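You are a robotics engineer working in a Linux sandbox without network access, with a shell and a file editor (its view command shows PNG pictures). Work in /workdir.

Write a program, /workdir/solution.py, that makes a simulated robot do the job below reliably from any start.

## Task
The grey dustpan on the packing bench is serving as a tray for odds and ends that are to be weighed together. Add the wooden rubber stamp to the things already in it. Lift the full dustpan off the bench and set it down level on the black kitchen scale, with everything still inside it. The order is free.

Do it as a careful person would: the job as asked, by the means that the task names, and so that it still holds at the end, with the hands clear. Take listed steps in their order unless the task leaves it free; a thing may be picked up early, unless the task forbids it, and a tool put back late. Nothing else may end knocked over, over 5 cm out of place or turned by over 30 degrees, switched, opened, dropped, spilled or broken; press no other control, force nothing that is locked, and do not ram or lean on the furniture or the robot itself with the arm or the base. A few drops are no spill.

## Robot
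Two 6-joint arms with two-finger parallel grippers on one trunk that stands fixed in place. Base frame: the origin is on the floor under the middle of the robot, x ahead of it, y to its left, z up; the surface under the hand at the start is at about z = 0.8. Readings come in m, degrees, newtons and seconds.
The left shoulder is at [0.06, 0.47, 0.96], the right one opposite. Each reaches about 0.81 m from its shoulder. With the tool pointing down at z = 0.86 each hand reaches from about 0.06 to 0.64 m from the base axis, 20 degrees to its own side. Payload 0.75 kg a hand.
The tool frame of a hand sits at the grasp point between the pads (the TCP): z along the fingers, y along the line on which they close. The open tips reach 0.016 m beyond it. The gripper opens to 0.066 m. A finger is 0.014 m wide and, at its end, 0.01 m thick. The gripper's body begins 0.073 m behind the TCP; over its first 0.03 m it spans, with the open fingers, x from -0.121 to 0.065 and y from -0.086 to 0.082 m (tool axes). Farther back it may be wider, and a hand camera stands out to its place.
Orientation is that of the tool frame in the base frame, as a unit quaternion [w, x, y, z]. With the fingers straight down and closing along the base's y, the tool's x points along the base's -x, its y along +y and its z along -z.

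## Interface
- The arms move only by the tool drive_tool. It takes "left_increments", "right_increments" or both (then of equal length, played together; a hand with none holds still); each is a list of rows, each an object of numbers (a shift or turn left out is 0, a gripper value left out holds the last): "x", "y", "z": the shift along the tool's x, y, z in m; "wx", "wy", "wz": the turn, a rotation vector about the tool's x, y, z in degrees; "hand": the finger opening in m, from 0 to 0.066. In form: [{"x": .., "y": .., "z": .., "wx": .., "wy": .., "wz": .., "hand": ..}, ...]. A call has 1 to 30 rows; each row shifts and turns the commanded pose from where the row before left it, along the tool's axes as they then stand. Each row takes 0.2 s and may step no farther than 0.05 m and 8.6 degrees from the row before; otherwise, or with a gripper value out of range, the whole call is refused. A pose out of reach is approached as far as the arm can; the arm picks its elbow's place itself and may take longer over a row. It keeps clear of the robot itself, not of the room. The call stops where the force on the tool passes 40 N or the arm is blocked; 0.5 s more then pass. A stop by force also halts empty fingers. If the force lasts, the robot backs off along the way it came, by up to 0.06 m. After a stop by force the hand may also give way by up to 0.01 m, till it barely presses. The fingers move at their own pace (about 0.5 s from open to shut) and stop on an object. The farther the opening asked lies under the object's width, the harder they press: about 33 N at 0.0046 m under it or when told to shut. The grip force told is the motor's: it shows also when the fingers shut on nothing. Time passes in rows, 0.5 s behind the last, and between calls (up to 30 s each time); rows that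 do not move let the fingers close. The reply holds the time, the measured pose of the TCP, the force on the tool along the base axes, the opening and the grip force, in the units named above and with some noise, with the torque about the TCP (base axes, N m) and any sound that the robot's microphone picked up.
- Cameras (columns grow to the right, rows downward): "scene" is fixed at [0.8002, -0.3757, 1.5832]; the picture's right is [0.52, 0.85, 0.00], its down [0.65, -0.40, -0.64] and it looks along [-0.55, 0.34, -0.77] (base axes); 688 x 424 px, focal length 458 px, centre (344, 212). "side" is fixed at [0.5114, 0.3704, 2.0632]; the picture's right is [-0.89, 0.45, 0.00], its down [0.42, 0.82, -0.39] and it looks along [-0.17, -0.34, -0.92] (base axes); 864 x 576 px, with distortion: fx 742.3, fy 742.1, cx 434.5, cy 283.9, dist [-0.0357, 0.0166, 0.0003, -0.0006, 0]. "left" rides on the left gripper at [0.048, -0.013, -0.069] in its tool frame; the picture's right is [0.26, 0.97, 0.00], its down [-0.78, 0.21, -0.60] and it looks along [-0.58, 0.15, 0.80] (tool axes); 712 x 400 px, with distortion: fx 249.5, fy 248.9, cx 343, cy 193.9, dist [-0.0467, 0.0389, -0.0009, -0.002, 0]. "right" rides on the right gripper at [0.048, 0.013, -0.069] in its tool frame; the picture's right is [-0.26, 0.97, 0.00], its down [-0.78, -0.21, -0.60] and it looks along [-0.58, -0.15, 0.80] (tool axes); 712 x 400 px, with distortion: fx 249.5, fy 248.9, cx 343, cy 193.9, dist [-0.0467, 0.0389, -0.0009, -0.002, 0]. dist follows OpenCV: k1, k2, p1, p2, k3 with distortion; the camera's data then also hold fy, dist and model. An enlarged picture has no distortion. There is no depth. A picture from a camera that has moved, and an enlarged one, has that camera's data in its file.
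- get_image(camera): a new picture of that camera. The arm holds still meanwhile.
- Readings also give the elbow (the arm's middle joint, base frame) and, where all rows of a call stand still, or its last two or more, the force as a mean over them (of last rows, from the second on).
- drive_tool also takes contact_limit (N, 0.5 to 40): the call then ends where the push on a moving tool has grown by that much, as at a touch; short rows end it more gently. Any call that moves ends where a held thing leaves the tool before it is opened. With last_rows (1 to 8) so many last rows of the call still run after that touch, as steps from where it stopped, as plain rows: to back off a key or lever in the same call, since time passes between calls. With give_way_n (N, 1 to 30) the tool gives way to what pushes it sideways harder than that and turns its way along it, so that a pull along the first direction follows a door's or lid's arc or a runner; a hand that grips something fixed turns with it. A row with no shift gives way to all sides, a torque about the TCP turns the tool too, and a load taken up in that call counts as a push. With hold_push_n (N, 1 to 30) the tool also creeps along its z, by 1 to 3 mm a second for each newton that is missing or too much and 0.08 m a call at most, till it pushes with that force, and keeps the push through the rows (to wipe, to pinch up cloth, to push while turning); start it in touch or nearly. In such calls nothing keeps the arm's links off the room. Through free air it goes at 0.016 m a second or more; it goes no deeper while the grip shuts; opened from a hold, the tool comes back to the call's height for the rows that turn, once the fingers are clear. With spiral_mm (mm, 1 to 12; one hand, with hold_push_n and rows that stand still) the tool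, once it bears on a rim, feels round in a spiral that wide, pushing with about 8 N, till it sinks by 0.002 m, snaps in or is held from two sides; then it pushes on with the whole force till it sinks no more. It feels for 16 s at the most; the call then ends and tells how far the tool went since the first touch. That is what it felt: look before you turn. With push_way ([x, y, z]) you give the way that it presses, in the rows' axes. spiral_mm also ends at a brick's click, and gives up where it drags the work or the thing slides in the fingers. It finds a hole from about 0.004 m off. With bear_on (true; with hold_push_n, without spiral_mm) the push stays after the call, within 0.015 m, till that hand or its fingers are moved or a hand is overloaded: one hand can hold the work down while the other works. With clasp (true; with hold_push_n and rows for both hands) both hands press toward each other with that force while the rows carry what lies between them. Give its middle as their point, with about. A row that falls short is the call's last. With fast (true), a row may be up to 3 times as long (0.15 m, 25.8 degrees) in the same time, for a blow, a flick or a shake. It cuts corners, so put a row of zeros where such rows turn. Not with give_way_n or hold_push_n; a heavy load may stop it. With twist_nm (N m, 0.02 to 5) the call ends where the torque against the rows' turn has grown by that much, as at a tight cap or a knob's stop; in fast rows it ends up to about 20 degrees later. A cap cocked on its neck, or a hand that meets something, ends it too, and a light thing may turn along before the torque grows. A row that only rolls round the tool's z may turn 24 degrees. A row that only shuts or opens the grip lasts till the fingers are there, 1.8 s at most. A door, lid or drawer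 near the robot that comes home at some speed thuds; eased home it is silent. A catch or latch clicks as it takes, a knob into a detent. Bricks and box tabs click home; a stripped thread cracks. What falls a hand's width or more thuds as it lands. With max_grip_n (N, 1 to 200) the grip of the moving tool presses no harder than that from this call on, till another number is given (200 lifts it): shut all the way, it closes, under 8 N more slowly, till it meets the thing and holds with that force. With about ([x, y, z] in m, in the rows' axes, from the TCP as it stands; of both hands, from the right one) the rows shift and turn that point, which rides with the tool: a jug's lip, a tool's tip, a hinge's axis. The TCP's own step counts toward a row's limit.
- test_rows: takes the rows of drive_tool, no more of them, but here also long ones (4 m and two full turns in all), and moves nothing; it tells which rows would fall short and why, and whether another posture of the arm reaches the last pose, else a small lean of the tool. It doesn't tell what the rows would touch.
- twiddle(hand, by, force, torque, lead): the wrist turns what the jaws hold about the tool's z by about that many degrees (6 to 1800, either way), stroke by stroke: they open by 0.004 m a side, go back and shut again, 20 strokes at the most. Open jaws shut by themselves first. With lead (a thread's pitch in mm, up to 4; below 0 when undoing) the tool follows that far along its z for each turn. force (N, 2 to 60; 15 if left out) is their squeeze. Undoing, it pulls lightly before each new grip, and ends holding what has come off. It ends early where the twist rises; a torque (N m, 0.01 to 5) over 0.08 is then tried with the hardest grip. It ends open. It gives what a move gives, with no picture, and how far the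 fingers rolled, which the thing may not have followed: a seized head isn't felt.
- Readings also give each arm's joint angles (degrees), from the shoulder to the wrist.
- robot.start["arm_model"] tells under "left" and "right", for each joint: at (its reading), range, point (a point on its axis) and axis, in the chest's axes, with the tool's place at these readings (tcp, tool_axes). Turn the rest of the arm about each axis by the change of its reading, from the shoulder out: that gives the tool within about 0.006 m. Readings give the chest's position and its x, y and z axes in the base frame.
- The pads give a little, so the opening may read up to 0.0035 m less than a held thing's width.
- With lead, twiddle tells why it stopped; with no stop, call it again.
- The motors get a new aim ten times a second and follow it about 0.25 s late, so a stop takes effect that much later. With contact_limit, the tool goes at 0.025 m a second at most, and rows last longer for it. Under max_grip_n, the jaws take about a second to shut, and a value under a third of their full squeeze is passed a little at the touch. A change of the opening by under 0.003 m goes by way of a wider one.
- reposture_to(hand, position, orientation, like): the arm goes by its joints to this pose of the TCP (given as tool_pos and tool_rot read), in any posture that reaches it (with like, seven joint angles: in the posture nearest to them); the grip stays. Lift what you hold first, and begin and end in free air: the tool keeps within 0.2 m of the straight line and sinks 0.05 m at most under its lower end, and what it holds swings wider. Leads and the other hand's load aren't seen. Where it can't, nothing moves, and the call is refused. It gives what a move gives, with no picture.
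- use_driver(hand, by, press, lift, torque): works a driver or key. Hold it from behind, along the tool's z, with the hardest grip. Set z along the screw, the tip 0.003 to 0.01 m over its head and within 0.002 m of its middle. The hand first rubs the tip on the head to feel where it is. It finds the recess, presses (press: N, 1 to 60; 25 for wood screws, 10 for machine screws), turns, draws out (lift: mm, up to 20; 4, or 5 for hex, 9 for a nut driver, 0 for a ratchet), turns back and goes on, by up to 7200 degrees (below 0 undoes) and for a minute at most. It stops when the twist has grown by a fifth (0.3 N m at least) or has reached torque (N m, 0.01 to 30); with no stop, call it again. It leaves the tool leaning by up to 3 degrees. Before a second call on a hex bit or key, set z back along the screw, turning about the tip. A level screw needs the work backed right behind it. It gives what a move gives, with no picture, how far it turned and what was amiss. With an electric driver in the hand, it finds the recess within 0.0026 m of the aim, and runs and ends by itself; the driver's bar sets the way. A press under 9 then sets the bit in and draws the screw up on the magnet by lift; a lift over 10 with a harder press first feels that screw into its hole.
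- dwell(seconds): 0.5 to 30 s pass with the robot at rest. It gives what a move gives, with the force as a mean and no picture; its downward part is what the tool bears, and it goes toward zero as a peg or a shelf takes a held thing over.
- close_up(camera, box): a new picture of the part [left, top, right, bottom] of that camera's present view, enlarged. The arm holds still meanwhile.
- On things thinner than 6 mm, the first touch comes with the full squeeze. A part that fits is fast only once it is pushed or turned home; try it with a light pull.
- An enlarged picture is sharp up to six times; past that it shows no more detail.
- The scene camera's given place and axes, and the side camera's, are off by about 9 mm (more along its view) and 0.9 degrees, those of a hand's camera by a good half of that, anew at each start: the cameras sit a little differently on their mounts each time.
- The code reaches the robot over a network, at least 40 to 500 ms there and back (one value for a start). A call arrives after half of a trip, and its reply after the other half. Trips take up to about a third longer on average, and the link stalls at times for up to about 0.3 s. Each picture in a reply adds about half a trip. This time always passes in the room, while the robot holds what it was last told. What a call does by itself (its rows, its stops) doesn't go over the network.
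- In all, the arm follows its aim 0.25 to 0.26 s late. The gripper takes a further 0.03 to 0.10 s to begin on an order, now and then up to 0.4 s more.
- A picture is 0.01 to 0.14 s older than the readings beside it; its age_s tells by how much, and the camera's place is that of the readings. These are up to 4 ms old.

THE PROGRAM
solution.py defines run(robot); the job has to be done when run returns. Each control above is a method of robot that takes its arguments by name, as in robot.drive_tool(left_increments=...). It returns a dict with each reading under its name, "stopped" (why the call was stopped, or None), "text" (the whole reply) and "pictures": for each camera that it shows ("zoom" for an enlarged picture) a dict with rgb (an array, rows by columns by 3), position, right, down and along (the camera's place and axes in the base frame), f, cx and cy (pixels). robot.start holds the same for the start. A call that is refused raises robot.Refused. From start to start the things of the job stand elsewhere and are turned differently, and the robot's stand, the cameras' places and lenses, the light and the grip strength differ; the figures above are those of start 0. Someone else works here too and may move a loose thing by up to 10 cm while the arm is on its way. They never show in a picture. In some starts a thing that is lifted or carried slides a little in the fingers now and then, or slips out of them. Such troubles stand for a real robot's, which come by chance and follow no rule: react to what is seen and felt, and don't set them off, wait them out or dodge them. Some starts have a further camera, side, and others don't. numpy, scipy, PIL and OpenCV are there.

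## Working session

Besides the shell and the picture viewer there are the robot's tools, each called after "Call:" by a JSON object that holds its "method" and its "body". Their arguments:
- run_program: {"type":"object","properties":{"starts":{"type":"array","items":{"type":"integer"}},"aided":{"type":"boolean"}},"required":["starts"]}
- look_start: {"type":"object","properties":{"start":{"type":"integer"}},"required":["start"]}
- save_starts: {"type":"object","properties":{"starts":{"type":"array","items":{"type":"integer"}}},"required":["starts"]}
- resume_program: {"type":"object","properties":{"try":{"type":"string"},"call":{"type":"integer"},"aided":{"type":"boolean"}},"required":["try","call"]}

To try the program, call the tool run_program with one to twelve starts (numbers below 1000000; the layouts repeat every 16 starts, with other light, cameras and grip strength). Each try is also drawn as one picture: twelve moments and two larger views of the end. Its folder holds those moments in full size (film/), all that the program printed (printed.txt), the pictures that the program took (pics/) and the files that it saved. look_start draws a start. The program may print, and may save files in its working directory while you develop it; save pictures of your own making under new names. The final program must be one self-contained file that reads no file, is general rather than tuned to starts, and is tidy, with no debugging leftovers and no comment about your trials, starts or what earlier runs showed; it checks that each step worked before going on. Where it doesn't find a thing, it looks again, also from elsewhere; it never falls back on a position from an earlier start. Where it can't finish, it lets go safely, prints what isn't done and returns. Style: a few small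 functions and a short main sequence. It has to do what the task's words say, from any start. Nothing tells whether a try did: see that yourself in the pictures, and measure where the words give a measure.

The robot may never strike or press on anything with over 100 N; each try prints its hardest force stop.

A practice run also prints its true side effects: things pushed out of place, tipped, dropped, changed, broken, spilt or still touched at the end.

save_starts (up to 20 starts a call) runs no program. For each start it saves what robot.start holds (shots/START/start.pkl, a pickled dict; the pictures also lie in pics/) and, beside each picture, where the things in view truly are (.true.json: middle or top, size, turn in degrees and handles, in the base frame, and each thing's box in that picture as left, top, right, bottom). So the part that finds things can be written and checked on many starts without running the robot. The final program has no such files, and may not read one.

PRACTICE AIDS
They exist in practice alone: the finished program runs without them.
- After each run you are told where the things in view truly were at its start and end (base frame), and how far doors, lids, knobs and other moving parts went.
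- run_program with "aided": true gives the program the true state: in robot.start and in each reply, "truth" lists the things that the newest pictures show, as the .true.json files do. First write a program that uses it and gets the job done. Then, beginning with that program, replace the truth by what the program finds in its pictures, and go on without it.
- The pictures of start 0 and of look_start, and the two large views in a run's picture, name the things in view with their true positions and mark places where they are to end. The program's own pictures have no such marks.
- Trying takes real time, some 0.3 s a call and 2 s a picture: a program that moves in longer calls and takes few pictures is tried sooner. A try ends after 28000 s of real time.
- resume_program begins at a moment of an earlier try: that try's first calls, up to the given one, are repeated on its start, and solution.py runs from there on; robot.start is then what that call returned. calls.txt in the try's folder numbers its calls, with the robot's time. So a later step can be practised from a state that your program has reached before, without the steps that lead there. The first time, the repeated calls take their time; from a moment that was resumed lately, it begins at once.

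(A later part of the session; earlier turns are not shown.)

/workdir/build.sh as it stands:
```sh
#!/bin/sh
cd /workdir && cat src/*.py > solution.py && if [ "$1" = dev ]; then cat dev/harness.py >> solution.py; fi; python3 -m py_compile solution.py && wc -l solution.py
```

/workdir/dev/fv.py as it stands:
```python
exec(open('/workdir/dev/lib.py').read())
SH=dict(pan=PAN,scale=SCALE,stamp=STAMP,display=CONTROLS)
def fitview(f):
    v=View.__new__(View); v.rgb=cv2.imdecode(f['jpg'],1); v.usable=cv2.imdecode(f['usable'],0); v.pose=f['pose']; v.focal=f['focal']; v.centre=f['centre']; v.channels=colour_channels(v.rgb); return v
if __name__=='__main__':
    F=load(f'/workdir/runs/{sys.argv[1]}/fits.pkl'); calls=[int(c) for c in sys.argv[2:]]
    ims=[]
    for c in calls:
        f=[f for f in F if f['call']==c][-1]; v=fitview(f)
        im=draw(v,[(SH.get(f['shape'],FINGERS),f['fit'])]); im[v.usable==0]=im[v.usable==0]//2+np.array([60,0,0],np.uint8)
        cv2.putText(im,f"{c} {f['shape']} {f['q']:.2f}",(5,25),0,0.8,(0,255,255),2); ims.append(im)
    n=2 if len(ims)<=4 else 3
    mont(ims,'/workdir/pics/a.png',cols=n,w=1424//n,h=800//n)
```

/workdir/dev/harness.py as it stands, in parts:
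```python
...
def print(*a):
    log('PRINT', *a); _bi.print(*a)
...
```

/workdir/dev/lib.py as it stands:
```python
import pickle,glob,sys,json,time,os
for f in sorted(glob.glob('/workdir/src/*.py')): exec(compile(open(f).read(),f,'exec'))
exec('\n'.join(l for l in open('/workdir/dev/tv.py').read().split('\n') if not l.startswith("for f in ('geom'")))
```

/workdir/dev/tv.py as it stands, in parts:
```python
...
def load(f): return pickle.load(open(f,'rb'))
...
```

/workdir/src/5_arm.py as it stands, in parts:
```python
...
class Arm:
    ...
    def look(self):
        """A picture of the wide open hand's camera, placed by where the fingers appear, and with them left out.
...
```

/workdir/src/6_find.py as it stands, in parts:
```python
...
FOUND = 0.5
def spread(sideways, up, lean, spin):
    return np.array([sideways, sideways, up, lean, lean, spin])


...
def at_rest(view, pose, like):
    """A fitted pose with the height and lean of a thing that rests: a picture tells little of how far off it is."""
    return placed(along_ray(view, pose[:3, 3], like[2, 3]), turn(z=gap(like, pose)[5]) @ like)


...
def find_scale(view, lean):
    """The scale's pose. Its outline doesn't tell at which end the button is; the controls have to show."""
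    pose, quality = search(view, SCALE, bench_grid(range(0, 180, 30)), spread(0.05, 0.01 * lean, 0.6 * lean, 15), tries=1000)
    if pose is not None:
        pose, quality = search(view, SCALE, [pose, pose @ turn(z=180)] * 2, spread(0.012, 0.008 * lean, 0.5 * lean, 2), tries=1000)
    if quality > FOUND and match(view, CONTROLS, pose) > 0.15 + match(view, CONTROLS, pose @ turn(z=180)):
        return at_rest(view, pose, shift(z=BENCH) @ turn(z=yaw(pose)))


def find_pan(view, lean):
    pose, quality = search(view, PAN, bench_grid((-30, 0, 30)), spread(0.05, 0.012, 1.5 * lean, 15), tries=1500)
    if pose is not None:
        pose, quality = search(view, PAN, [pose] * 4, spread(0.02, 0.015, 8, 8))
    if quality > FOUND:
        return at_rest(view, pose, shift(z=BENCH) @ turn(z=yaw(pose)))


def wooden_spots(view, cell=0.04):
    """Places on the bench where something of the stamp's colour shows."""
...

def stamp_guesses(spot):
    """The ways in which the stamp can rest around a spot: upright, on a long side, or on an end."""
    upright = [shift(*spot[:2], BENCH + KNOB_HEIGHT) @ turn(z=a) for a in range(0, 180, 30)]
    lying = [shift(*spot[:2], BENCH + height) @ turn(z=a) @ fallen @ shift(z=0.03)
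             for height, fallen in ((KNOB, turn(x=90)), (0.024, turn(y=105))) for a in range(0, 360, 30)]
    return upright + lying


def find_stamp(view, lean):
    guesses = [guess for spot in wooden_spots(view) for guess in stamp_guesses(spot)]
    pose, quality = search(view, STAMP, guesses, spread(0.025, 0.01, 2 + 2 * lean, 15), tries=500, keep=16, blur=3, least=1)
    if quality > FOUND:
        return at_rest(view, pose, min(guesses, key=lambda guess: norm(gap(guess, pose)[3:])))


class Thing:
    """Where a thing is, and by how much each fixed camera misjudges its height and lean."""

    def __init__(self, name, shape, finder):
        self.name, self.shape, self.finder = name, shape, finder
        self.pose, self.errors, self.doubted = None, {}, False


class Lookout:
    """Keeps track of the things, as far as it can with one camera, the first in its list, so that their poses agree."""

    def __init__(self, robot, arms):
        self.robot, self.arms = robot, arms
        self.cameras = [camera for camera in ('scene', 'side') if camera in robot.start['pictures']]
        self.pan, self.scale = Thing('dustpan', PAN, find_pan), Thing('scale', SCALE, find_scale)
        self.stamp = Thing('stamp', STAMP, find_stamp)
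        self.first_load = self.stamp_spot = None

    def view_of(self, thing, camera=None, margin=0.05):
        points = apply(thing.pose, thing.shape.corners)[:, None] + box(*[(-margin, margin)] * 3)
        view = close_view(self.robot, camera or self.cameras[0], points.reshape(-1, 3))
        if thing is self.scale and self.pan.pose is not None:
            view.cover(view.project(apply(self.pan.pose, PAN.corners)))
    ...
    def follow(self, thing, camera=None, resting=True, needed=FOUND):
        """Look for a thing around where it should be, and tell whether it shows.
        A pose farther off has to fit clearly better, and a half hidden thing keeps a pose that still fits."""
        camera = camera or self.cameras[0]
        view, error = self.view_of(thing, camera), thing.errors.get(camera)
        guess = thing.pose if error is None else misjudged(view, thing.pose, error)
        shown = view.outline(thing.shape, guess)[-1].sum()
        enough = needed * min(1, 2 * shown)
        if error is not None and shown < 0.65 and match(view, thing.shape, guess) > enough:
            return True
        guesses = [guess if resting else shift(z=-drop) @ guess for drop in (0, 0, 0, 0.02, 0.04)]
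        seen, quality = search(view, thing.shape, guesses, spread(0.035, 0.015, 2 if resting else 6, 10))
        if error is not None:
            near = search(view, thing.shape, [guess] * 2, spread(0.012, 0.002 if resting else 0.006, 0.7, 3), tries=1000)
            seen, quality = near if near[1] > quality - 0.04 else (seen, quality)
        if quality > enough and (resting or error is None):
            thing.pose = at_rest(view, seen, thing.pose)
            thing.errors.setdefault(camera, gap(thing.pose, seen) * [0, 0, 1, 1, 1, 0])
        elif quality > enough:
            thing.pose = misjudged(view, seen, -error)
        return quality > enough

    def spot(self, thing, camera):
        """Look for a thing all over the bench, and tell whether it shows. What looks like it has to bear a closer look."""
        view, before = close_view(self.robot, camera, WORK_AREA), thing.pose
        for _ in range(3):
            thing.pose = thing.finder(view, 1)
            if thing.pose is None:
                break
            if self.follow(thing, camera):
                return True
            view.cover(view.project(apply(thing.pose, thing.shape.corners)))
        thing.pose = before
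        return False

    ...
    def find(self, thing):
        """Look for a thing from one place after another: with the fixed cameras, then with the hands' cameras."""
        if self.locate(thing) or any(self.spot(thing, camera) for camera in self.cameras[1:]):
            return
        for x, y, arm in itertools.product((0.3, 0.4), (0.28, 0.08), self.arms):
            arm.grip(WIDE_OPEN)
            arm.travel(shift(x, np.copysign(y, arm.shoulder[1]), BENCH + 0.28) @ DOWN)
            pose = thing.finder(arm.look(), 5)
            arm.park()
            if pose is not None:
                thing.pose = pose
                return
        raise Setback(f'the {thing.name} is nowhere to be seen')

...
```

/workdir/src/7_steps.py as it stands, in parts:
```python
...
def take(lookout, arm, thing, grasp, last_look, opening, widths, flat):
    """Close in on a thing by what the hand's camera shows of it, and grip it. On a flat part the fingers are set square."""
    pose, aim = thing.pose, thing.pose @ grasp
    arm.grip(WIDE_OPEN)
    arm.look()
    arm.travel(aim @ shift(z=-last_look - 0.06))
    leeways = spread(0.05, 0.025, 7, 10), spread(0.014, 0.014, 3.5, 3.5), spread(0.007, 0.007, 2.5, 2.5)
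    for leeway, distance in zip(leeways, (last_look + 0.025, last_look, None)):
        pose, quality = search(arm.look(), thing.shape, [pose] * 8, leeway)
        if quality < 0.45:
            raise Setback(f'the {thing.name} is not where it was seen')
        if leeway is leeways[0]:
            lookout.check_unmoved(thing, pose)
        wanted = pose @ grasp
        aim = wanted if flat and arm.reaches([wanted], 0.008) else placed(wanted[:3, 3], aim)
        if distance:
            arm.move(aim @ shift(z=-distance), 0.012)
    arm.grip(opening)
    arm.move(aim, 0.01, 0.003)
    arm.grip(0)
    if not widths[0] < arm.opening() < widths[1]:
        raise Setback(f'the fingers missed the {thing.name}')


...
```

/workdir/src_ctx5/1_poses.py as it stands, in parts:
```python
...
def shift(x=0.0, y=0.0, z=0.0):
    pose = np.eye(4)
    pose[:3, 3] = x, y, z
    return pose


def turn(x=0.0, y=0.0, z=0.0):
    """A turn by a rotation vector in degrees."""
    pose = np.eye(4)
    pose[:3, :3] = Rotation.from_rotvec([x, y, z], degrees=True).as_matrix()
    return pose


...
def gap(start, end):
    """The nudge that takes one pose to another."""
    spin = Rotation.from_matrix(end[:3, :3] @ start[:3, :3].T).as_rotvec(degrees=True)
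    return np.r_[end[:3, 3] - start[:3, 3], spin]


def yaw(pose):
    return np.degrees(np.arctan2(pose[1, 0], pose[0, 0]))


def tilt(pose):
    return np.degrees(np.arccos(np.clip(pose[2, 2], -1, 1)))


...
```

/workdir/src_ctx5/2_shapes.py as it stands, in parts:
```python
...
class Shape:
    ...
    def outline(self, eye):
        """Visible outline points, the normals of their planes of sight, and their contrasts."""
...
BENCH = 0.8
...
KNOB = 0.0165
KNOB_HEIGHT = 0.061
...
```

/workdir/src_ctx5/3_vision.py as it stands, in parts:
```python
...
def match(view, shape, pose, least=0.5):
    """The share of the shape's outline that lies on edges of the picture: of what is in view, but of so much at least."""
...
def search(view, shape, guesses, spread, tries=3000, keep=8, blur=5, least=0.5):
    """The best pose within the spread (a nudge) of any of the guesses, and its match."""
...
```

```bash
cd /workdir && python3 - <<'E'
def sub(f,a,b):
    s=open(f).read(); assert s.count(a)==1,(f,a,s.count(a)); open(f,'w').write(s.replace(a,b))
f='src/6_find.py'
sub(f,'''match(view, CONTROLS, pose @ turn(z=180)):
        return at_rest''','''match(view, CONTROLS, pose @ turn(z=180)):
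        yield at_rest''')
sub(f,'''    if quality > FOUND:
        return at_rest(view, pose, shift(z=BENCH) @ turn(z=yaw(pose)))''','''    if quality > FOUND:
        yield at_rest(view, pose, shift(z=BENCH) @ turn(z=yaw(pose)))''')
s=open(f).read()
a=s.index('def stamp_guesses'); b=s.index('class Lookout')
s=s[:a]+'''def find_stamp(view, lean):
    """An upright stamp may look like one that lies away from the eye, on a long side or on an end.
    Both poses are given, the upright one first unless it fits clearly worse."""
    upright = [shift(z=KNOB_HEIGHT) @ turn(z=a) for a in range(0, 180, 30)]
    lying = [shift(z=height) @ turn(z=a) @ fallen @ shift(z=0.03)
             for height, fallen in ((KNOB, turn(x=90)), (0.024, turn(y=105))) for a in range(0, 360, 30)]
    spots, found = wooden_spots(view), []
    for favour, ways in ((0.07, upright), (0, lying)):
        guesses = [shift(*spot[:2], BENCH) @ way for spot in spots for way in ways]
        pose, quality = search(view, STAMP, guesses, spread(0.025, 0.01, 2 + 2 * lean, 15), tries=500, keep=12, blur=3, least=1)
        if quality > FOUND:
            found.append((quality + favour, at_rest(view, pose, min(guesses, key=lambda guess: norm(gap(guess, pose)[3:])))))
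    return [pose for _, pose in sorted(found, key=lambda entry: -entry[0])]


class Thing:
    """Where a thing is, by how much each fixed camera misjudges its height and lean, and where a hand didn't find it."""

    def __init__(self, name, shape, finder):
        self.name, self.shape, self.finder = name, shape, finder
        self.pose, self.errors, self.missed, self.doubted = None, {}, [], False

    def seen_in(self, view, lean):
        """The likeliest pose in a picture whose camera may lean off by about so many degrees, or None."""
        return min(self.finder(view, lean), default=None,
                   key=lambda pose: sum(norm(gap(pose, missed)[:3]) < 0.02 for missed in self.missed))


'''+s[b:]
open(f,'w').write(s)
sub(f,'thing.pose = thing.finder(view, 1)','thing.pose = thing.seen_in(view, 1)')
sub(f,'pose = thing.finder(arm.look(), 5)','pose = thing.seen_in(arm.look(), 5)')
sub('src/7_steps.py','''        if quality < 0.45:
''','''        if quality < 0.45:
            thing.missed.append(thing.pose)
''')
E
./build.sh dev; dev/lg.sh 021_start200 100 214 | cut -c1-170 | grep -v "fit scale" | head -90
```

```text
1046 solution.py
[101 179.3] left move (295 25 843 | -10.1 -14.5 -94.0) n=1 miss=[ 1.6 -2.5 1.5 -0.1 0.1 -0. ] w=0.0027 g=30.4 Fz 1.5]
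[103 188.4] left touch moved=[ 1.9 -4.8 -12.5 -0.9 -0.5 0.1] w=0.0027 g=30.2 Fz 6.9] 
[104 189.4] left grip 0.027700000000000002 moved=[-0.1 0. 0. -0.1 0. -0.3] w=0.0276 g=0.1 Fz 3.8]
[108 197.5] left move (240 470 1130 | 0.0 -30.0 0.0) n=2 miss=[-3.5 0.7 1.2 -0.2 -0.4 0.4] w=0.0277 g=0.1 Fz -9.6]
[109 197.5] fit pan scene q=0.78 (383 2 813 | -0.4 1.1 -0.4) d[ 5 -5 0 0 -1 1] 0.8s
[109 197.5] fit pan scene q=0.78 (382 2 812 | -0.4 1.2 -0.4) d[ 5 -6 0 0 0 1] 0.3s
[111 197.5] fit pan scene q=0.79 (383 2 813 | -0.4 1.1 -0.3) d[10 10 13 0 1 0] 1.0s
[112 197.5] fit stamp scene q=0.55 (352 -52 864 | 3.6 -0.4 -102.7) d[-2 0 0 -2 -1 -1] 1.1s
[112 197.5] fit stamp scene q=0.55 (353 -52 865 | 3.7 0.2 -102.5) d[-2 0 0 -1 -1 0] 0.4s
[112 197.5] plan right tool (292 -47 828 | 11.7 -11.8 89.1) -> (283 -298 852 | 11.7 -11.8 88.6) place (364 -260 824 | 0.0 0.0 -0.8) 0.0s
[113 204.8] right grip 0.066 moved=[-0.6 0.5 2.6 -0.4 -0.4 0.2] w=0.0656 g=0.0 Fz 0.7]
[115 209.7] right move (292 -83 963 | 11.7 -11.8 89.1) n=1 miss=[ 0.6 -5. -2.1 -0.7 -0.2 -0.3] w=0.0656 g=0.0 Fz -3.2]
[116 209.7] fit pan right q=0.70 (382 -4 802 | 3.4 1.3 -2.9) d[ 9 3 2 3 1 -3] 1.4s
[117 209.7] fit pan scene q=0.78 (383 2 813 | -0.2 1.1 -0.3) d[0 0 0 0 0 0] 0.9s
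[117 209.7] fit pan scene q=0.78 (383 2 813 | -0.3 1.1 -0.4) d[0 0 0 0 0 0] 0.4s
[119 215.8] right move (301 -75 929 | 15.1 -13.6 86.1) n=2 miss=[-0.9 0.9 -4.1 -0.2 0.2 0.2] w=0.0656 g=0.1 Fz 3.9]
[120 215.8] fit pan right q=0.67 (384 -10 803 | 3.3 1.7 -3.6) d[ 1 -6 1 0 0 -1] 1.0s
[121 218.8] right move (302 -72 908 | 15.2 -13.2 85.4) n=1 miss=[ 0.7 -0.1 4.4 0.5 -0.5 0.1] w=0.0656 g=0.1 Fz 6.4]
[122 218.8] fit pan right q=0.68 (383 -9 802 | 3.6 0.9 -4.1) d[ 0 1 -1 0 -1 -1] 1.0s
[123 222.4] right grip 0.024 moved=[ 0. -0.4 -1.9 -0.2 0.2 -0. ] w=0.0235 g=0.0 Fz 4.0]
[125 225.6] right move (300 -45 829 | 14.7 -14.1 84.9) n=2 miss=[ 0.4 0.3 -1.7 -0.1 0.1 -0.4] w=0.0235 g=0.1 Fz 3.9]
[126 226.5] right grip 0 moved=[ 0.1 0.9 0.4 0.3 -0. 0.1] w=0.0029 g=29.9 Fz 3.7]
[127 226.5] fit pan scene q=0.75 (381 1 813 | -0.3 1.1 -1.9) d[-2 -2 0 0 0 -2] 0.8s
[127 226.5] fit pan scene q=0.75 (381 1 813 | -0.3 1.1 -1.9) d[-2 -1 0 0 0 -2] 0.4s
[129 230.8] right move (301 -44 883 | 14.9 -14.3 84.6) n=2 miss=[ 1.2 1.2 3.8 0.1 -0.5 0.1] w=0.0001 g=23.4 Fz -8.4]
[129 230.8] PRINT Looking again, since the dustpan slipped out of the fingers.
[130 231.7] right grip 0.0251 moved=[-0.2 0.6 1.6 0.2 0.1 0. ] w=0.0251 g=0.1 Fz -7.2]
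[133 238.2] right move (240 -470 1130 | 0.0 -30.0 0.0) n=1 miss=[-4. -5.8 -1.6 2.3 -0.4 -0.1] w=0.0251 g=0.0 Fz -5.8]
[134 238.2] fit pan scene q=0.77 (385 -2 818 | -0.6 0.2 -2.0) d[ 3 -4 -50 0 -1 0] 0.8s
[134 238.2] fit pan scene q=0.40 (390 19 867 | -1.0 1.5 -0.1) d[ 9 18 -1 -1 0 2] 0.3s
[136 238.2] fit pan scene q=0.79 (381 -5 813 | -0.3 1.0 -2.3) d[10 11 13 0 1 0] 1.2s
[137 238.2] fit stamp scene q=0.53 (351 -58 865 | 3.7 -0.3 -103.7) d[ 2 1 1 -2 -1 1] 1.1s
[137 238.2] fit stamp scene q=0.53 (351 -59 864 | 3.7 0.2 -103.9) d[ 2 0 0 -1 -1 1] 0.5s
[137 238.2] plan right tool (289 -52 828 | 11.5 -11.9 87.2) -> (283 -298 852 | 11.6 -11.8 88.5) place (364 -259 824 | 0.0 0.0 -1.0) 0.0s
[138 245.7] right grip 0.066 moved=[-0.2 0.2 2.1 0.1 -0.6 -0.1] w=0.0658 g=0.1 Fz -1.5]
[140 250.6] right move (288 -88 963 | 11.5 -11.9 87.2) n=1 miss=[ 3.2 -5.4 -0.1 -1. -0.7 -0.5] w=0.0658 g=0.0 Fz -2.6]
[141 250.6] fit pan right q=0.70 (380 -10 801 | 3.5 0.8 -5.3) d[ 9 5 1 4 1 -3] 1.0s
[142 250.6] fit pan scene q=0.78 (381 -5 813 | -0.3 1.1 -2.3) d[0 0 0 0 0 0] 0.8s
[142 250.6] fit pan scene q=0.78 (381 -5 813 | -0.3 1.1 -2.3) d[0 0 0 0 0 0] 0.3s
[144 256.1] right move (295 -78 928 | 14.4 -14.3 83.8) n=2 miss=[-0.2 0.7 -2.2 0.4 0.2 0.2] w=0.0658 g=0.1 Fz 5.4]
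[145 256.1] fit pan right q=0.70 (381 -15 801 | 3.6 0.9 -6.1) d[ 1 -4 0 0 0 -1] 1.2s
[146 259.6] right move (296 -73 904 | 14.4 -14.3 83.0) n=1 miss=[ 2. -1.8 1.5 -0.1 0.1 -0.4] w=0.0658 g=0.0 Fz 6.6]
[147 259.6] fit pan right q=0.66 (383 -14 801 | 4.1 0.4 -6.3) d[ 2 1 -1 0 0 0] 1.5s
[148 263.4] right grip 0.024 moved=[-0.3 0. -1.4 -0.2 0. 0. ] w=0.0240 g=0.1 Fz 6.5]
[150 266.7] right move (299 -47 827 | 14.4 -15.1 82.8) n=2 miss=[-1.4 -0.1 -2.5 -0.1 0.1 0. ] w=0.0240 g=0.1 Fz 1.7]
[151 267.7] right grip 0 moved=[ 0.2 0.5 0.2 0.2 -0. 0. ] w=0.0028 g=29.6 Fz 3.7]
[152 267.7] fit pan scene q=0.74 (379 -5 815 | -0.3 0.9 -4.0) d[-2 -1 2 0 0 -2] 1.0s
[152 267.7] fit pan scene q=0.74 (379 -6 814 | -0.4 0.9 -4.0) d[-2 -1 1 0 0 -2] 0.5s
[154 272.1] right move (297 -46 879 | 14.5 -15.0 82.8) n=2 miss=[-1. 0.6 -0.6 -0.1 0.2 0.2] w=0.0028 g=30.3 Fz -13.5]
[155 272.1] fit pan scene q=0.72 (380 -6 863 | -3.9 0.7 -3.9) d[ 1 0 -5 -4 0 0] 1.0s
[155 272.1] fit pan scene q=0.70 (385 0 871 | -1.8 0.6 -4.7) d[ 6 6 3 -1 0 -1] 0.4s
[157 276.7] right move (295 -92 876 | 16.2 -15.4 83.5) n=1 miss=[ 1.5 2.8 4.5 0.4 0. -0. ] w=0.0028 g=30.3 Fz -7.5]
[158 276.7] fit pan scene q=0.70 (379 -48 865 | -2.1 1.1 -3.0) d[-4 -4 -3 -2 0 1] 1.2s
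[158 276.7] fit pan scene q=0.69 (380 -47 865 | -1.6 1.1 -3.1) d[-3 -3 -3 -1 0 1] 0.5s
[160 282.1] right move (296 -135 882 | 17.5 -16.6 83.8) n=1 miss=[-0.1 1.1 0. 0.3 -0.1 -0.3] w=0.0028 g=29.8 Fz -7.2]
[161 282.1] fit pan scene q=0.71 (377 -92 867 | -0.5 1.5 -2.8) d[-2 -1 0 0 0 0] 0.8s
[161 282.1] fit pan scene q=0.70 (379 -90 870 | -0.6 1.0 -2.7) d[0 0 2 0 0 0] 0.4s
[162 284.9] right move (295 -180 880 | 18.1 -17.1 83.9) n=1 miss=[-1.4 1.2 2.1 0.4 -0.1 0.1] w=0.0028 g=30.4 Fz -7.6]
[163 284.9] fit pan scene q=0.69 (377 -132 872 | 0.0 0.9 -1.9) d[-1 2 4 0 0 0] 0.9s
[163 284.9] fit pan scene q=0.69 (377 -132 872 | -0.0 0.9 -1.8) d[-1 2 4 0 0 0] 0.4s
[164 287.8] right move (293 -224 879 | 18.3 -17.1 84.2) n=1 miss=[ 2.6 1.4 1.5 0.7 -0.3 0.2] w=0.0028 g=29.5 Fz -10.3]
[165 287.8] fit pan scene q=0.69 (377 -175 869 | 1.0 1.3 -1.4) d[1 1 1 1 0 0] 0.8s
[165 287.8] fit pan scene q=0.68 (379 -173 871 | 0.5 0.9 -1.3) d[3 3 3 1 0 0] 0.5s
[166 290.6] right move (293 -267 878 | 18.1 -17.1 84.6) n=1 miss=[ 1.1 1.3 0.2 0.4 0.2 -0.3] w=0.0028 g=29.4 Fz -10.0]
[167 290.6] fit pan scene q=0.70 (375 -217 866 | 0.6 2.1 -1.9) d[-2 0 -2 1 1 -1] 0.8s
[167 290.6] fit pan scene q=0.68 (377 -216 868 | 0.2 1.6 -1.7) d[ 0 1 0 1 1 -1] 0.4s
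[168 293.2] right move (292 -294 878 | 17.7 -17.3 85.0) n=1 miss=[1.5 0. 1.8 0. 0.1 0.1] w=0.0028 g=29.9 Fz -11.2]
[169 293.2] fit pan scene q=0.72 (375 -246 865 | -2.0 1.6 -1.1) d[ 0 -3 -3 -2 1 0] 0.9s
[169 293.2] fit pan scene q=0.72 (376 -244 866 | -1.7 1.5 -1.1) d[ 1 -1 -2 -1 0 0] 0.4s
[171 296.4] right move (292 -294 861 | 18.7 -18.7 84.9) n=2 miss=[-2. -2.3 -1.9 -0. 0.5 0.1] w=0.0028 g=29.6 Fz -0.4]
[173 305.5] right touch moved=[ 4.5 2.6 -4.8 0.6 -0.8 -0.4] w=0.0028 g=30.3 Fz 1.8] 
[174 306.5] right grip 0.027800000000000002 moved=[-0.7 -0.5 -0.3 -0.1 0. 0.3] w=0.0279 g=0.0 Fz -0.1]
[177 313.3] right move (240 -470 1130 | 0.0 -30.0 0.0) n=1 miss=[-0.4 -1. -0.1 0.4 -0.6 -0. ] w=0.0279 g=0.1 Fz -7.3]
[178 313.3] fit pan scene q=0.72 (376 -243 843 | 0.2 1.0 -1.3) d[2 1 6 0 0 0] 1.2s
[178 313.3] fit pan scene q=0.72 (374 -247 840 | -0.0 1.1 -1.3) d[-1 -2 3 0 0 0] 0.5s
[180 313.3] fit pan scene q=0.71 (375 -244 842 | 0.1 1.1 -1.4) d[15 23 18 0 1 0] 1.0s
[181 313.3] fit stamp scene q=0.53 (346 -306 892 | 1.9 1.2 -99.8) d[ 5 5 4 -2 1 3] 1.1s
[181 313.3] fit stamp scene q=0.52 (343 -311 889 | 2.7 1.3 -100.2) d[ 2 0 1 -1 0 3] 0.5s
[181 313.3] plan right tool (279 -305 852 | 11.6 -11.9 88.1) -> (293 -280 852 | 11.1 -12.2 84.0) place (377 -248 824 | 0.0 0.0 -5.4) 0.0s
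[182 321.3] right grip 0.066 moved=[-1.2 0.2 2.7 -0. -0.3 -0.3] w=0.0658 g=0.0 Fz 5.5]
[184 326.3] right move (278 -341 987 | 11.6 -11.9 88.1) n=1 miss=[-1.9 -3.7 3.1 -0.3 -0.4 -0.2] w=0.0658 g=0.1 Fz -2.8]
[185 326.3] fit pan right q=0.80 (375 -254 829 | 3.7 -0.2 -3.5) d[14 13 5 4 0 -2] 1.1s
[186 326.3] fit pan scene q=0.71 (376 -243 843 | 0.1 1.0 -1.3) d[0 0 0 0 0 0] 1.0s
[186 326.3] fit pan scene q=0.70 (376 -243 842 | 0.2 1.0 -1.3) d[0 0 0 0 0 0] 0.4s
[188 332.4] right move (289 -324 954 | 14.0 -15.0 85.7) n=2 miss=[-1.6 1.6 -3. 0.2 0.5 0.5] w=0.0658 g=0.0 Fz 4.4]
[189 332.4] fit pan right q=0.77 (374 -258 828 | 3.7 0.1 -4.2) d[ 0 -4 -1 0 0 -1] 1.1s
[190 335.9] right move (289 -319 929 | 14.2 -14.9 84.9) n=1 miss=[-0.4 -1.6 2.7 -0.1 -0.3 -0.2] w=0.0658 g=0.0 Fz 6.8]
[191 335.9] fit pan right q=0.75 (375 -257 827 | 3.8 -0.2 -4.0) d[ 1 0 -1 0 0 0] 0.9s
[192 338.7] right grip 0.024 moved=[-0.9 0.4 -2.3 0.2 -0. 0. ] w=0.0243 g=0.0 Fz 5.4]
[194 341.9] right move (292 -294 853 | 14.1 -15.2 85.2) n=2 miss=[-0.2 -0.1 -1.8 -0.2 0.1 0.2] w=0.0243 g=0.0 Fz 3.7]
```

View /workdir/runs/021_start200/film.png

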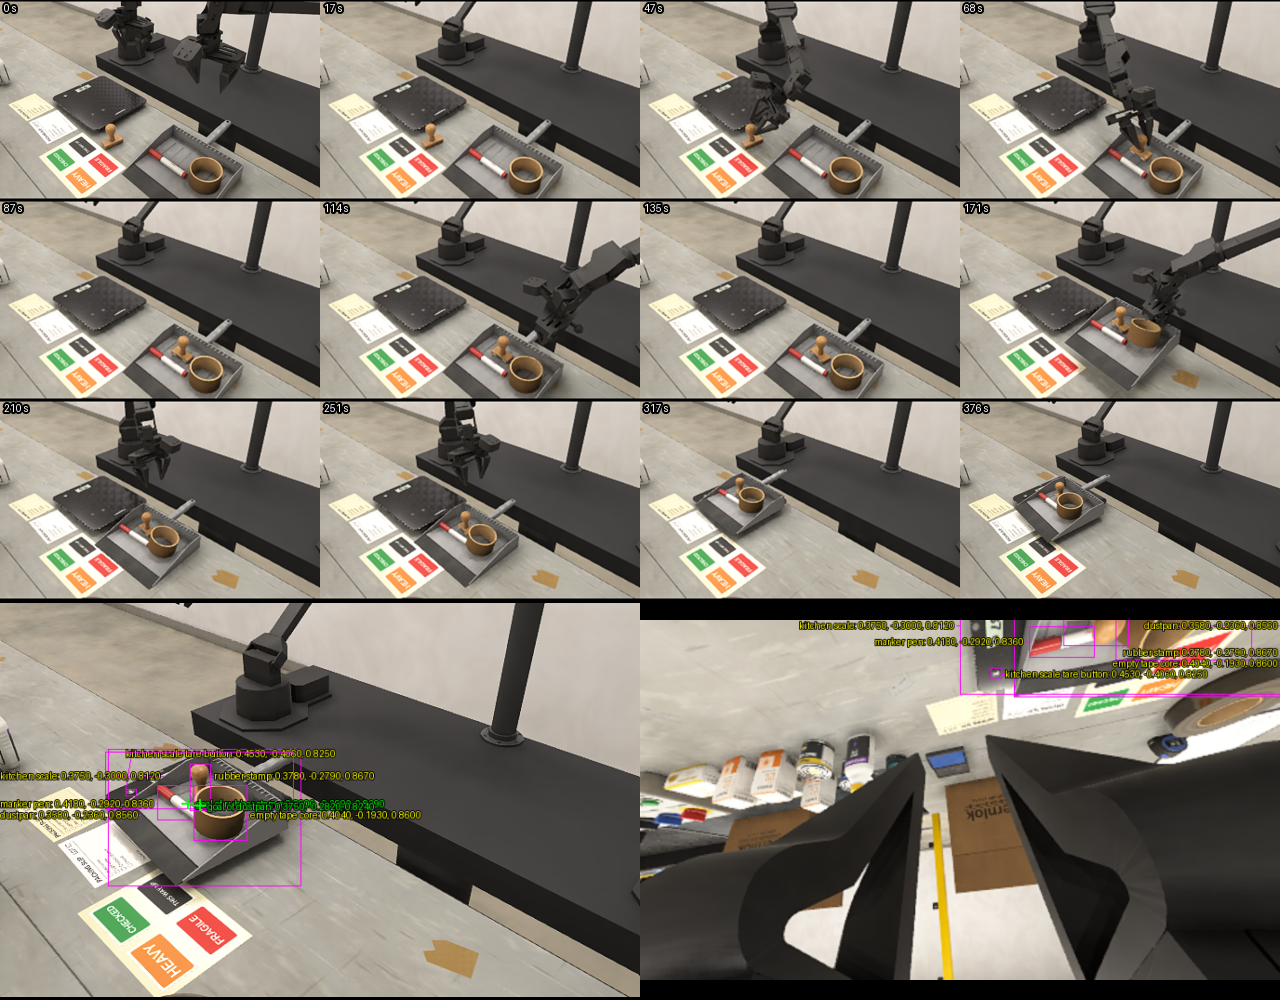

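```bash
cd /workdir && grep "fit scale\|plan\|PRINT" runs/021_start200/log.txt | cut -c1-170; python3 dev/fv.py 021_start200 5 6 179 212
```

```text
[  5   6.4]   fit scale scene q=0.83 (375 -281 816 | -0.3 0.3 -0.3) 3.9s
[  5   6.4]   fit scale scene q=0.83 (376 -280 817 | -0.3 0.3 -0.3) d[1 2 1 0 0 0] 0.5s
[  6   6.4]   fit scale scene q=0.82 (377 -279 818 | 0.0 0.7 -0.9) d[14 23 18  0  1 -1] 0.8s
[ 11   6.4] plan right tool (466 -95 861 | -11.8 -43.9 -28.4) -> (374 111 865 | 29.4 -38.3 70.9) place (374 111 865 | 0.0 0.0 -86.5) 1.1s
[ 43  87.5]   fit scale scene q=0.83 (378 -276 819 | 0.1 0.7 -0.9) d[2 2 2 0 0 0] 1.3s
[ 43  87.5]   fit scale scene q=0.83 (377 -278 818 | -0.0 0.7 -0.9) d[0 1 1 0 0 0] 0.5s
[ 45  87.5] plan left tool (307 186 828 | -12.0 -11.6 -91.3) -> (288 40 828 | -11.9 -11.7 -90.3) place (368 -1 800 | 0.0 0.0 -0.9) 0.0s
[ 62 122.3] PRINT Looking again, since the dustpan slid in the fingers.
[ 63 124.4] PRINT Looking again, since the left arm was stopped: stopped in row 1 (left hand): the held thing left the tool; the commanded pose is now the measured one.
[ 69 131.7]   fit scale scene q=0.83 (378 -277 819 | 0.1 0.7 -0.9) d[1 2 1 0 0 0] 0.8s
[ 69 131.7]   fit scale scene q=0.83 (377 -278 818 | 0.0 0.8 -0.9) d[1 1 0 0 0 0] 0.4s
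[ 71 131.7] plan left tool (302 185 828 | -11.7 -11.8 -89.2) -> (288 40 828 | -11.9 -11.7 -90.3) place (368 -1 800 | 0.0 0.0 -0.9) 0.0s
[ 90 161.2]   fit scale scene q=0.83 (378 -277 819 | 0.1 0.8 -0.9) d[1 1 1 0 0 0] 0.7s
[ 90 161.2]   fit scale scene q=0.83 (378 -278 818 | 0.0 0.8 -0.9) d[1 1 1 0 0 0] 0.3s
[ 94 166.0]   fit scale scene q=0.83 (379 -276 820 | 0.1 0.7 -0.9) d[2 3 2 0 0 0] 1.2s
[ 94 166.0]   fit scale scene q=0.83 (377 -277 818 | -0.0 0.7 -0.9) d[0 1 1 0 0 0] 0.5s
[ 97 170.6]   fit scale scene q=0.83 (378 -276 820 | 0.0 0.7 -0.9) d[2 2 2 0 0 0] 1.1s
[ 97 170.6]   fit scale scene q=0.83 (378 -277 819 | -0.0 0.8 -0.9) d[1 1 1 0 0 0] 0.5s
[100 175.2]   fit scale scene q=0.83 (376 -282 816 | 0.3 1.0 -1.1) d[-2 -4 -2  0  0  0] 0.9s
[100 175.2]   fit scale scene q=0.83 (377 -279 818 | 0.2 0.9 -1.0) d[ 0 -1  0  0  0  0] 0.4s
[110 197.5]   fit scale scene q=0.83 (377 -280 817 | 0.1 0.9 -0.8) d[-1 -1  0  0  0  0] 1.3s
[110 197.5]   fit scale scene q=0.83 (377 -279 818 | 0.1 0.9 -0.8) d[0 0 0 0 0 0] 0.5s
[112 197.5] plan right tool (292 -47 828 | 11.7 -11.8 89.1) -> (283 -298 852 | 11.7 -11.8 88.6) place (364 -260 824 | 0.0 0.0 -0.8) 0.0s
[129 230.8] PRINT Looking again, since the dustpan slipped out of the fingers.
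[135 238.2]   fit scale scene q=0.83 (377 -279 818 | 0.1 0.9 -1.0) d[0 0 0 0 0 0] 0.8s
[135 238.2]   fit scale scene q=0.83 (377 -279 818 | 0.1 0.9 -1.0) d[0 0 0 0 0 0] 0.4s
[137 238.2] plan right tool (289 -52 828 | 11.5 -11.9 87.2) -> (283 -298 852 | 11.6 -11.8 88.5) place (364 -259 824 | 0.0 0.0 -1.0) 0.0s
[156 272.1]   fit scale scene q=0.82 (377 -279 817 | -0.0 0.9 -0.9) d[ 0 -1 -1  0  0  0] 0.9s
[156 272.1]   fit scale scene q=0.81 (377 -279 818 | 0.2 0.9 -0.9) d[0 0 0 0 0 0] 0.5s
[159 276.7]   fit scale scene q=0.81 (374 -285 815 | 0.3 1.0 -1.2) d[-3 -5 -3  0  0  0] 1.3s
[159 276.7]   fit scale scene q=0.81 (377 -280 817 | 0.3 0.9 -1.1) d[-1 -1 -1  0  0  0] 0.5s
[179 313.3]   fit scale scene q=0.67 (397 -248 834 | -1.6 3.2 -3.8) d[20 32 16 -2  2 -3] 1.1s
[179 313.3]   fit scale scene q=0.65 (388 -266 819 | -2.0 1.8 -5.4) d[11 14  1 -2  1 -4] 0.5s
[181 313.3] plan right tool (279 -305 852 | 11.6 -11.9 88.1) -> (293 -280 852 | 11.1 -12.2 84.0) place (377 -248 824 | 0.0 0.0 -5.4) 0.0s
[211 369.2]   fit scale scene q=0.70 (371 -285 818 | 2.1 0.3 -0.0) d[-16 -18   0   2  -1   5] 1.2s
[211 369.2]   fit scale scene q=0.68 (376 -278 819 | 0.2 0.9 -1.3) d[-11 -11   1   0   0   4] 0.4s
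[214 369.2] PRINT Done: the dustpan is on the scale, with the stamp and its other things in it.
```

View /workdir/pics/a.png

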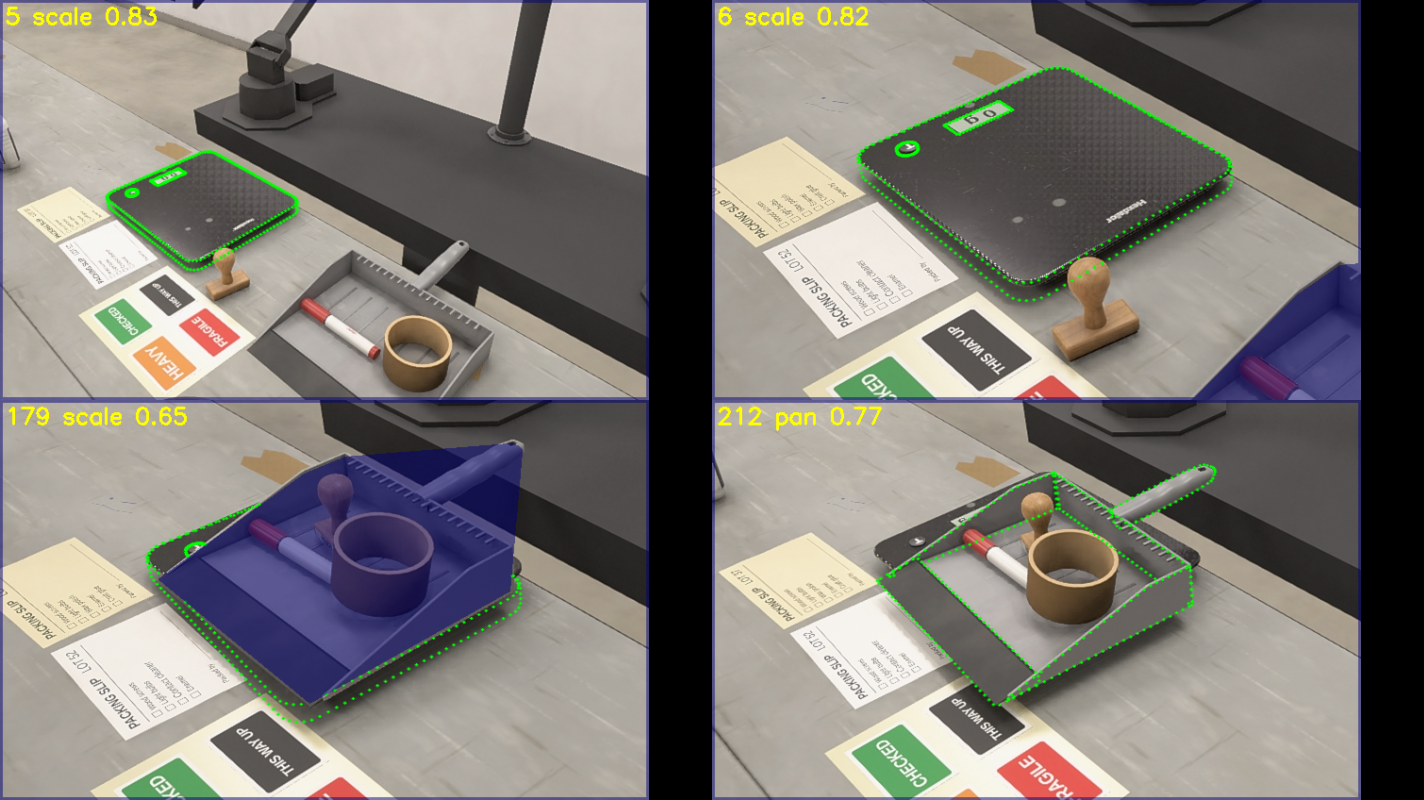

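```bash
cd /workdir && cat > dev/t30.py <<'E'
exec(open('/workdir/dev/fv.py').read().split("if __name__")[0])
import glob
for d in sorted(sum([glob.glob('/workdir/runs/'+p+'*') for p in ('014','015','016','017','018','019','020','021')],[])):
    F=load(d+'/fits.pkl'); last=None
    for f in F:
        if f['shape']=='scale' and f['tag'] in('scene','side') and abs(f['spread'][0]-0.035)<1e-9:
            v=fitview(f); sh=v.outline(SCALE,f['guess'])[-1].sum()
            if sh<0.65:
                print(d[-12:],f['call'],'shown %.2f match %.2f'%(sh,match(v,SCALE,f['guess'])),'-> q %.2f shown %.2f ctl %.2f'%(f['q'],v.outline(SCALE,f['fit'])[-1].sum(),match(v,CONTROLS,f['fit'])),(gap(f['guess'],f['fit'])*[1e3,1e3,1e3,1,1,1]).round())
E
python3 dev/t30.py
```

```text
014_start101 110 shown 0.48 match 0.64 -> q 0.65 shown 0.48 ctl 0.55 [-0. -1. -5. -2.  1. -0.]
014_start102 109 shown 0.27 match 0.41 -> q 0.63 shown 0.50 ctl 0.29 [15. 20. 13. -1.  3. -3.]
014_start103 173 shown 0.36 match 0.56 -> q 0.62 shown 0.58 ctl 0.42 [12. 13.  6. -2.  2. -2.]
014_start104 110 shown 0.44 match 0.76 -> q 0.77 shown 0.52 ctl 0.85 [15. -1. 11. -3. -1. -0.]
014_start105 108 shown 0.39 match 0.59 -> q 0.66 shown 0.51 ctl 0.44 [16.  7.  9.  0.  2. -2.]
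014_start106 77 shown 0.37 match 0.60 -> q 0.60 shown 0.37 ctl 0.91 [ 0.  0.  2.  1.  0. -0.]
014_start107 112 shown 0.41 match 0.53 -> q 0.70 shown 0.61 ctl 0.55 [12. 14.  5. -4.  2. -2.]
014_start107 128 shown 0.49 match 0.39 -> q 0.72 shown 0.67 ctl 0.59 [ 3.  7.  7. -4.  3.  0.]
014_start107 144 shown 0.40 match 0.23 -> q 0.69 shown 0.67 ctl 0.51 [10. 13. 10. -5.  1.  1.]
014_start108 110 shown 0.49 match 0.76 -> q 0.77 shown 0.49 ctl 0.83 [12. -6. 20.  0. -2. -1.]
/014_start15 123 shown 0.57 match 0.66 -> q 0.69 shown 0.62 ctl 0.86 [ 19. -13.  18.  -2.  -3.  -3.]
/014_start25 214 shown 0.40 match 0.55 -> q 0.73 shown 0.64 ctl 0.43 [12. 13.  5. -4.  2. -2.]
/014_start25 230 shown 0.48 match 0.34 -> q 0.68 shown 0.65 ctl 0.32 [12. 11. 14. -3.  1.  1.]
/014_start25 246 shown 0.41 match 0.26 -> q 0.72 shown 0.49 ctl 0.72 [-2. -5.  2. -0.  5. -4.]
021_start200 179 shown 0.40 match 0.35 -> q 0.67 shown 0.57 ctl 0.13 [20. 32. 16. -2.  2. -3.]
021_start200 211 shown 0.31 match 0.29 -> q 0.70 shown 0.41 ctl 0.81 [-16. -18.   0.   2.  -1.   5.]
```

```bash
cd /workdir && python3 - <<'E'
def sub(f,a,b):
    s=open(f).read(); assert s.count(a)==1,(f,a,s.count(a)); open(f,'w').write(s.replace(a,b))
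sub('src/6_find.py','match(view, thing.shape, guess) > enough:','match(view, thing.shape, guess) > 0.6 * enough:')
E
cat > dev/t31.py <<'E'
exec(open('/workdir/dev/fv.py').read().split("if __name__")[0])
for r,c in (('021_start205',9),('018_start133',36),('018_start137',35),('018_start135',34),('021_start206',9)):
    f=[f for f in load(f'/workdir/runs/{r}/fits.pkl') if f['call']==c][-1]; v=fitview(f)
    T=Thing('stamp',STAMP,find_stamp); t=time.process_time()
    p=T.seen_in(v,1); T.missed.append(p); q=T.seen_in(v,1)
    print(r,p[:3,3].round(3),round(tilt(p)),q[:3,3].round(3),round(tilt(q)),round(time.process_time()-t))
E
python3 dev/t31.py; ./build.sh dev
```

```text
021_start205 [ 0.492 -0.071  0.861] 0 [ 0.451 -0.088  0.816] 90 14
018_start133 [0.354 0.013 0.861] 0 [ 0.323 -0.005  0.816] 90 16
018_start137 [ 0.404 -0.097  0.861] 0 [ 0.381 -0.137  0.816] 105 13
018_start135 [ 0.502 -0.008  0.816] 90 [ 0.502 -0.008  0.816] 90 17
021_start206 [ 0.421 -0.042  0.861] 0 [ 0.379 -0.051  0.816] 105 14
1046 solution.py
```

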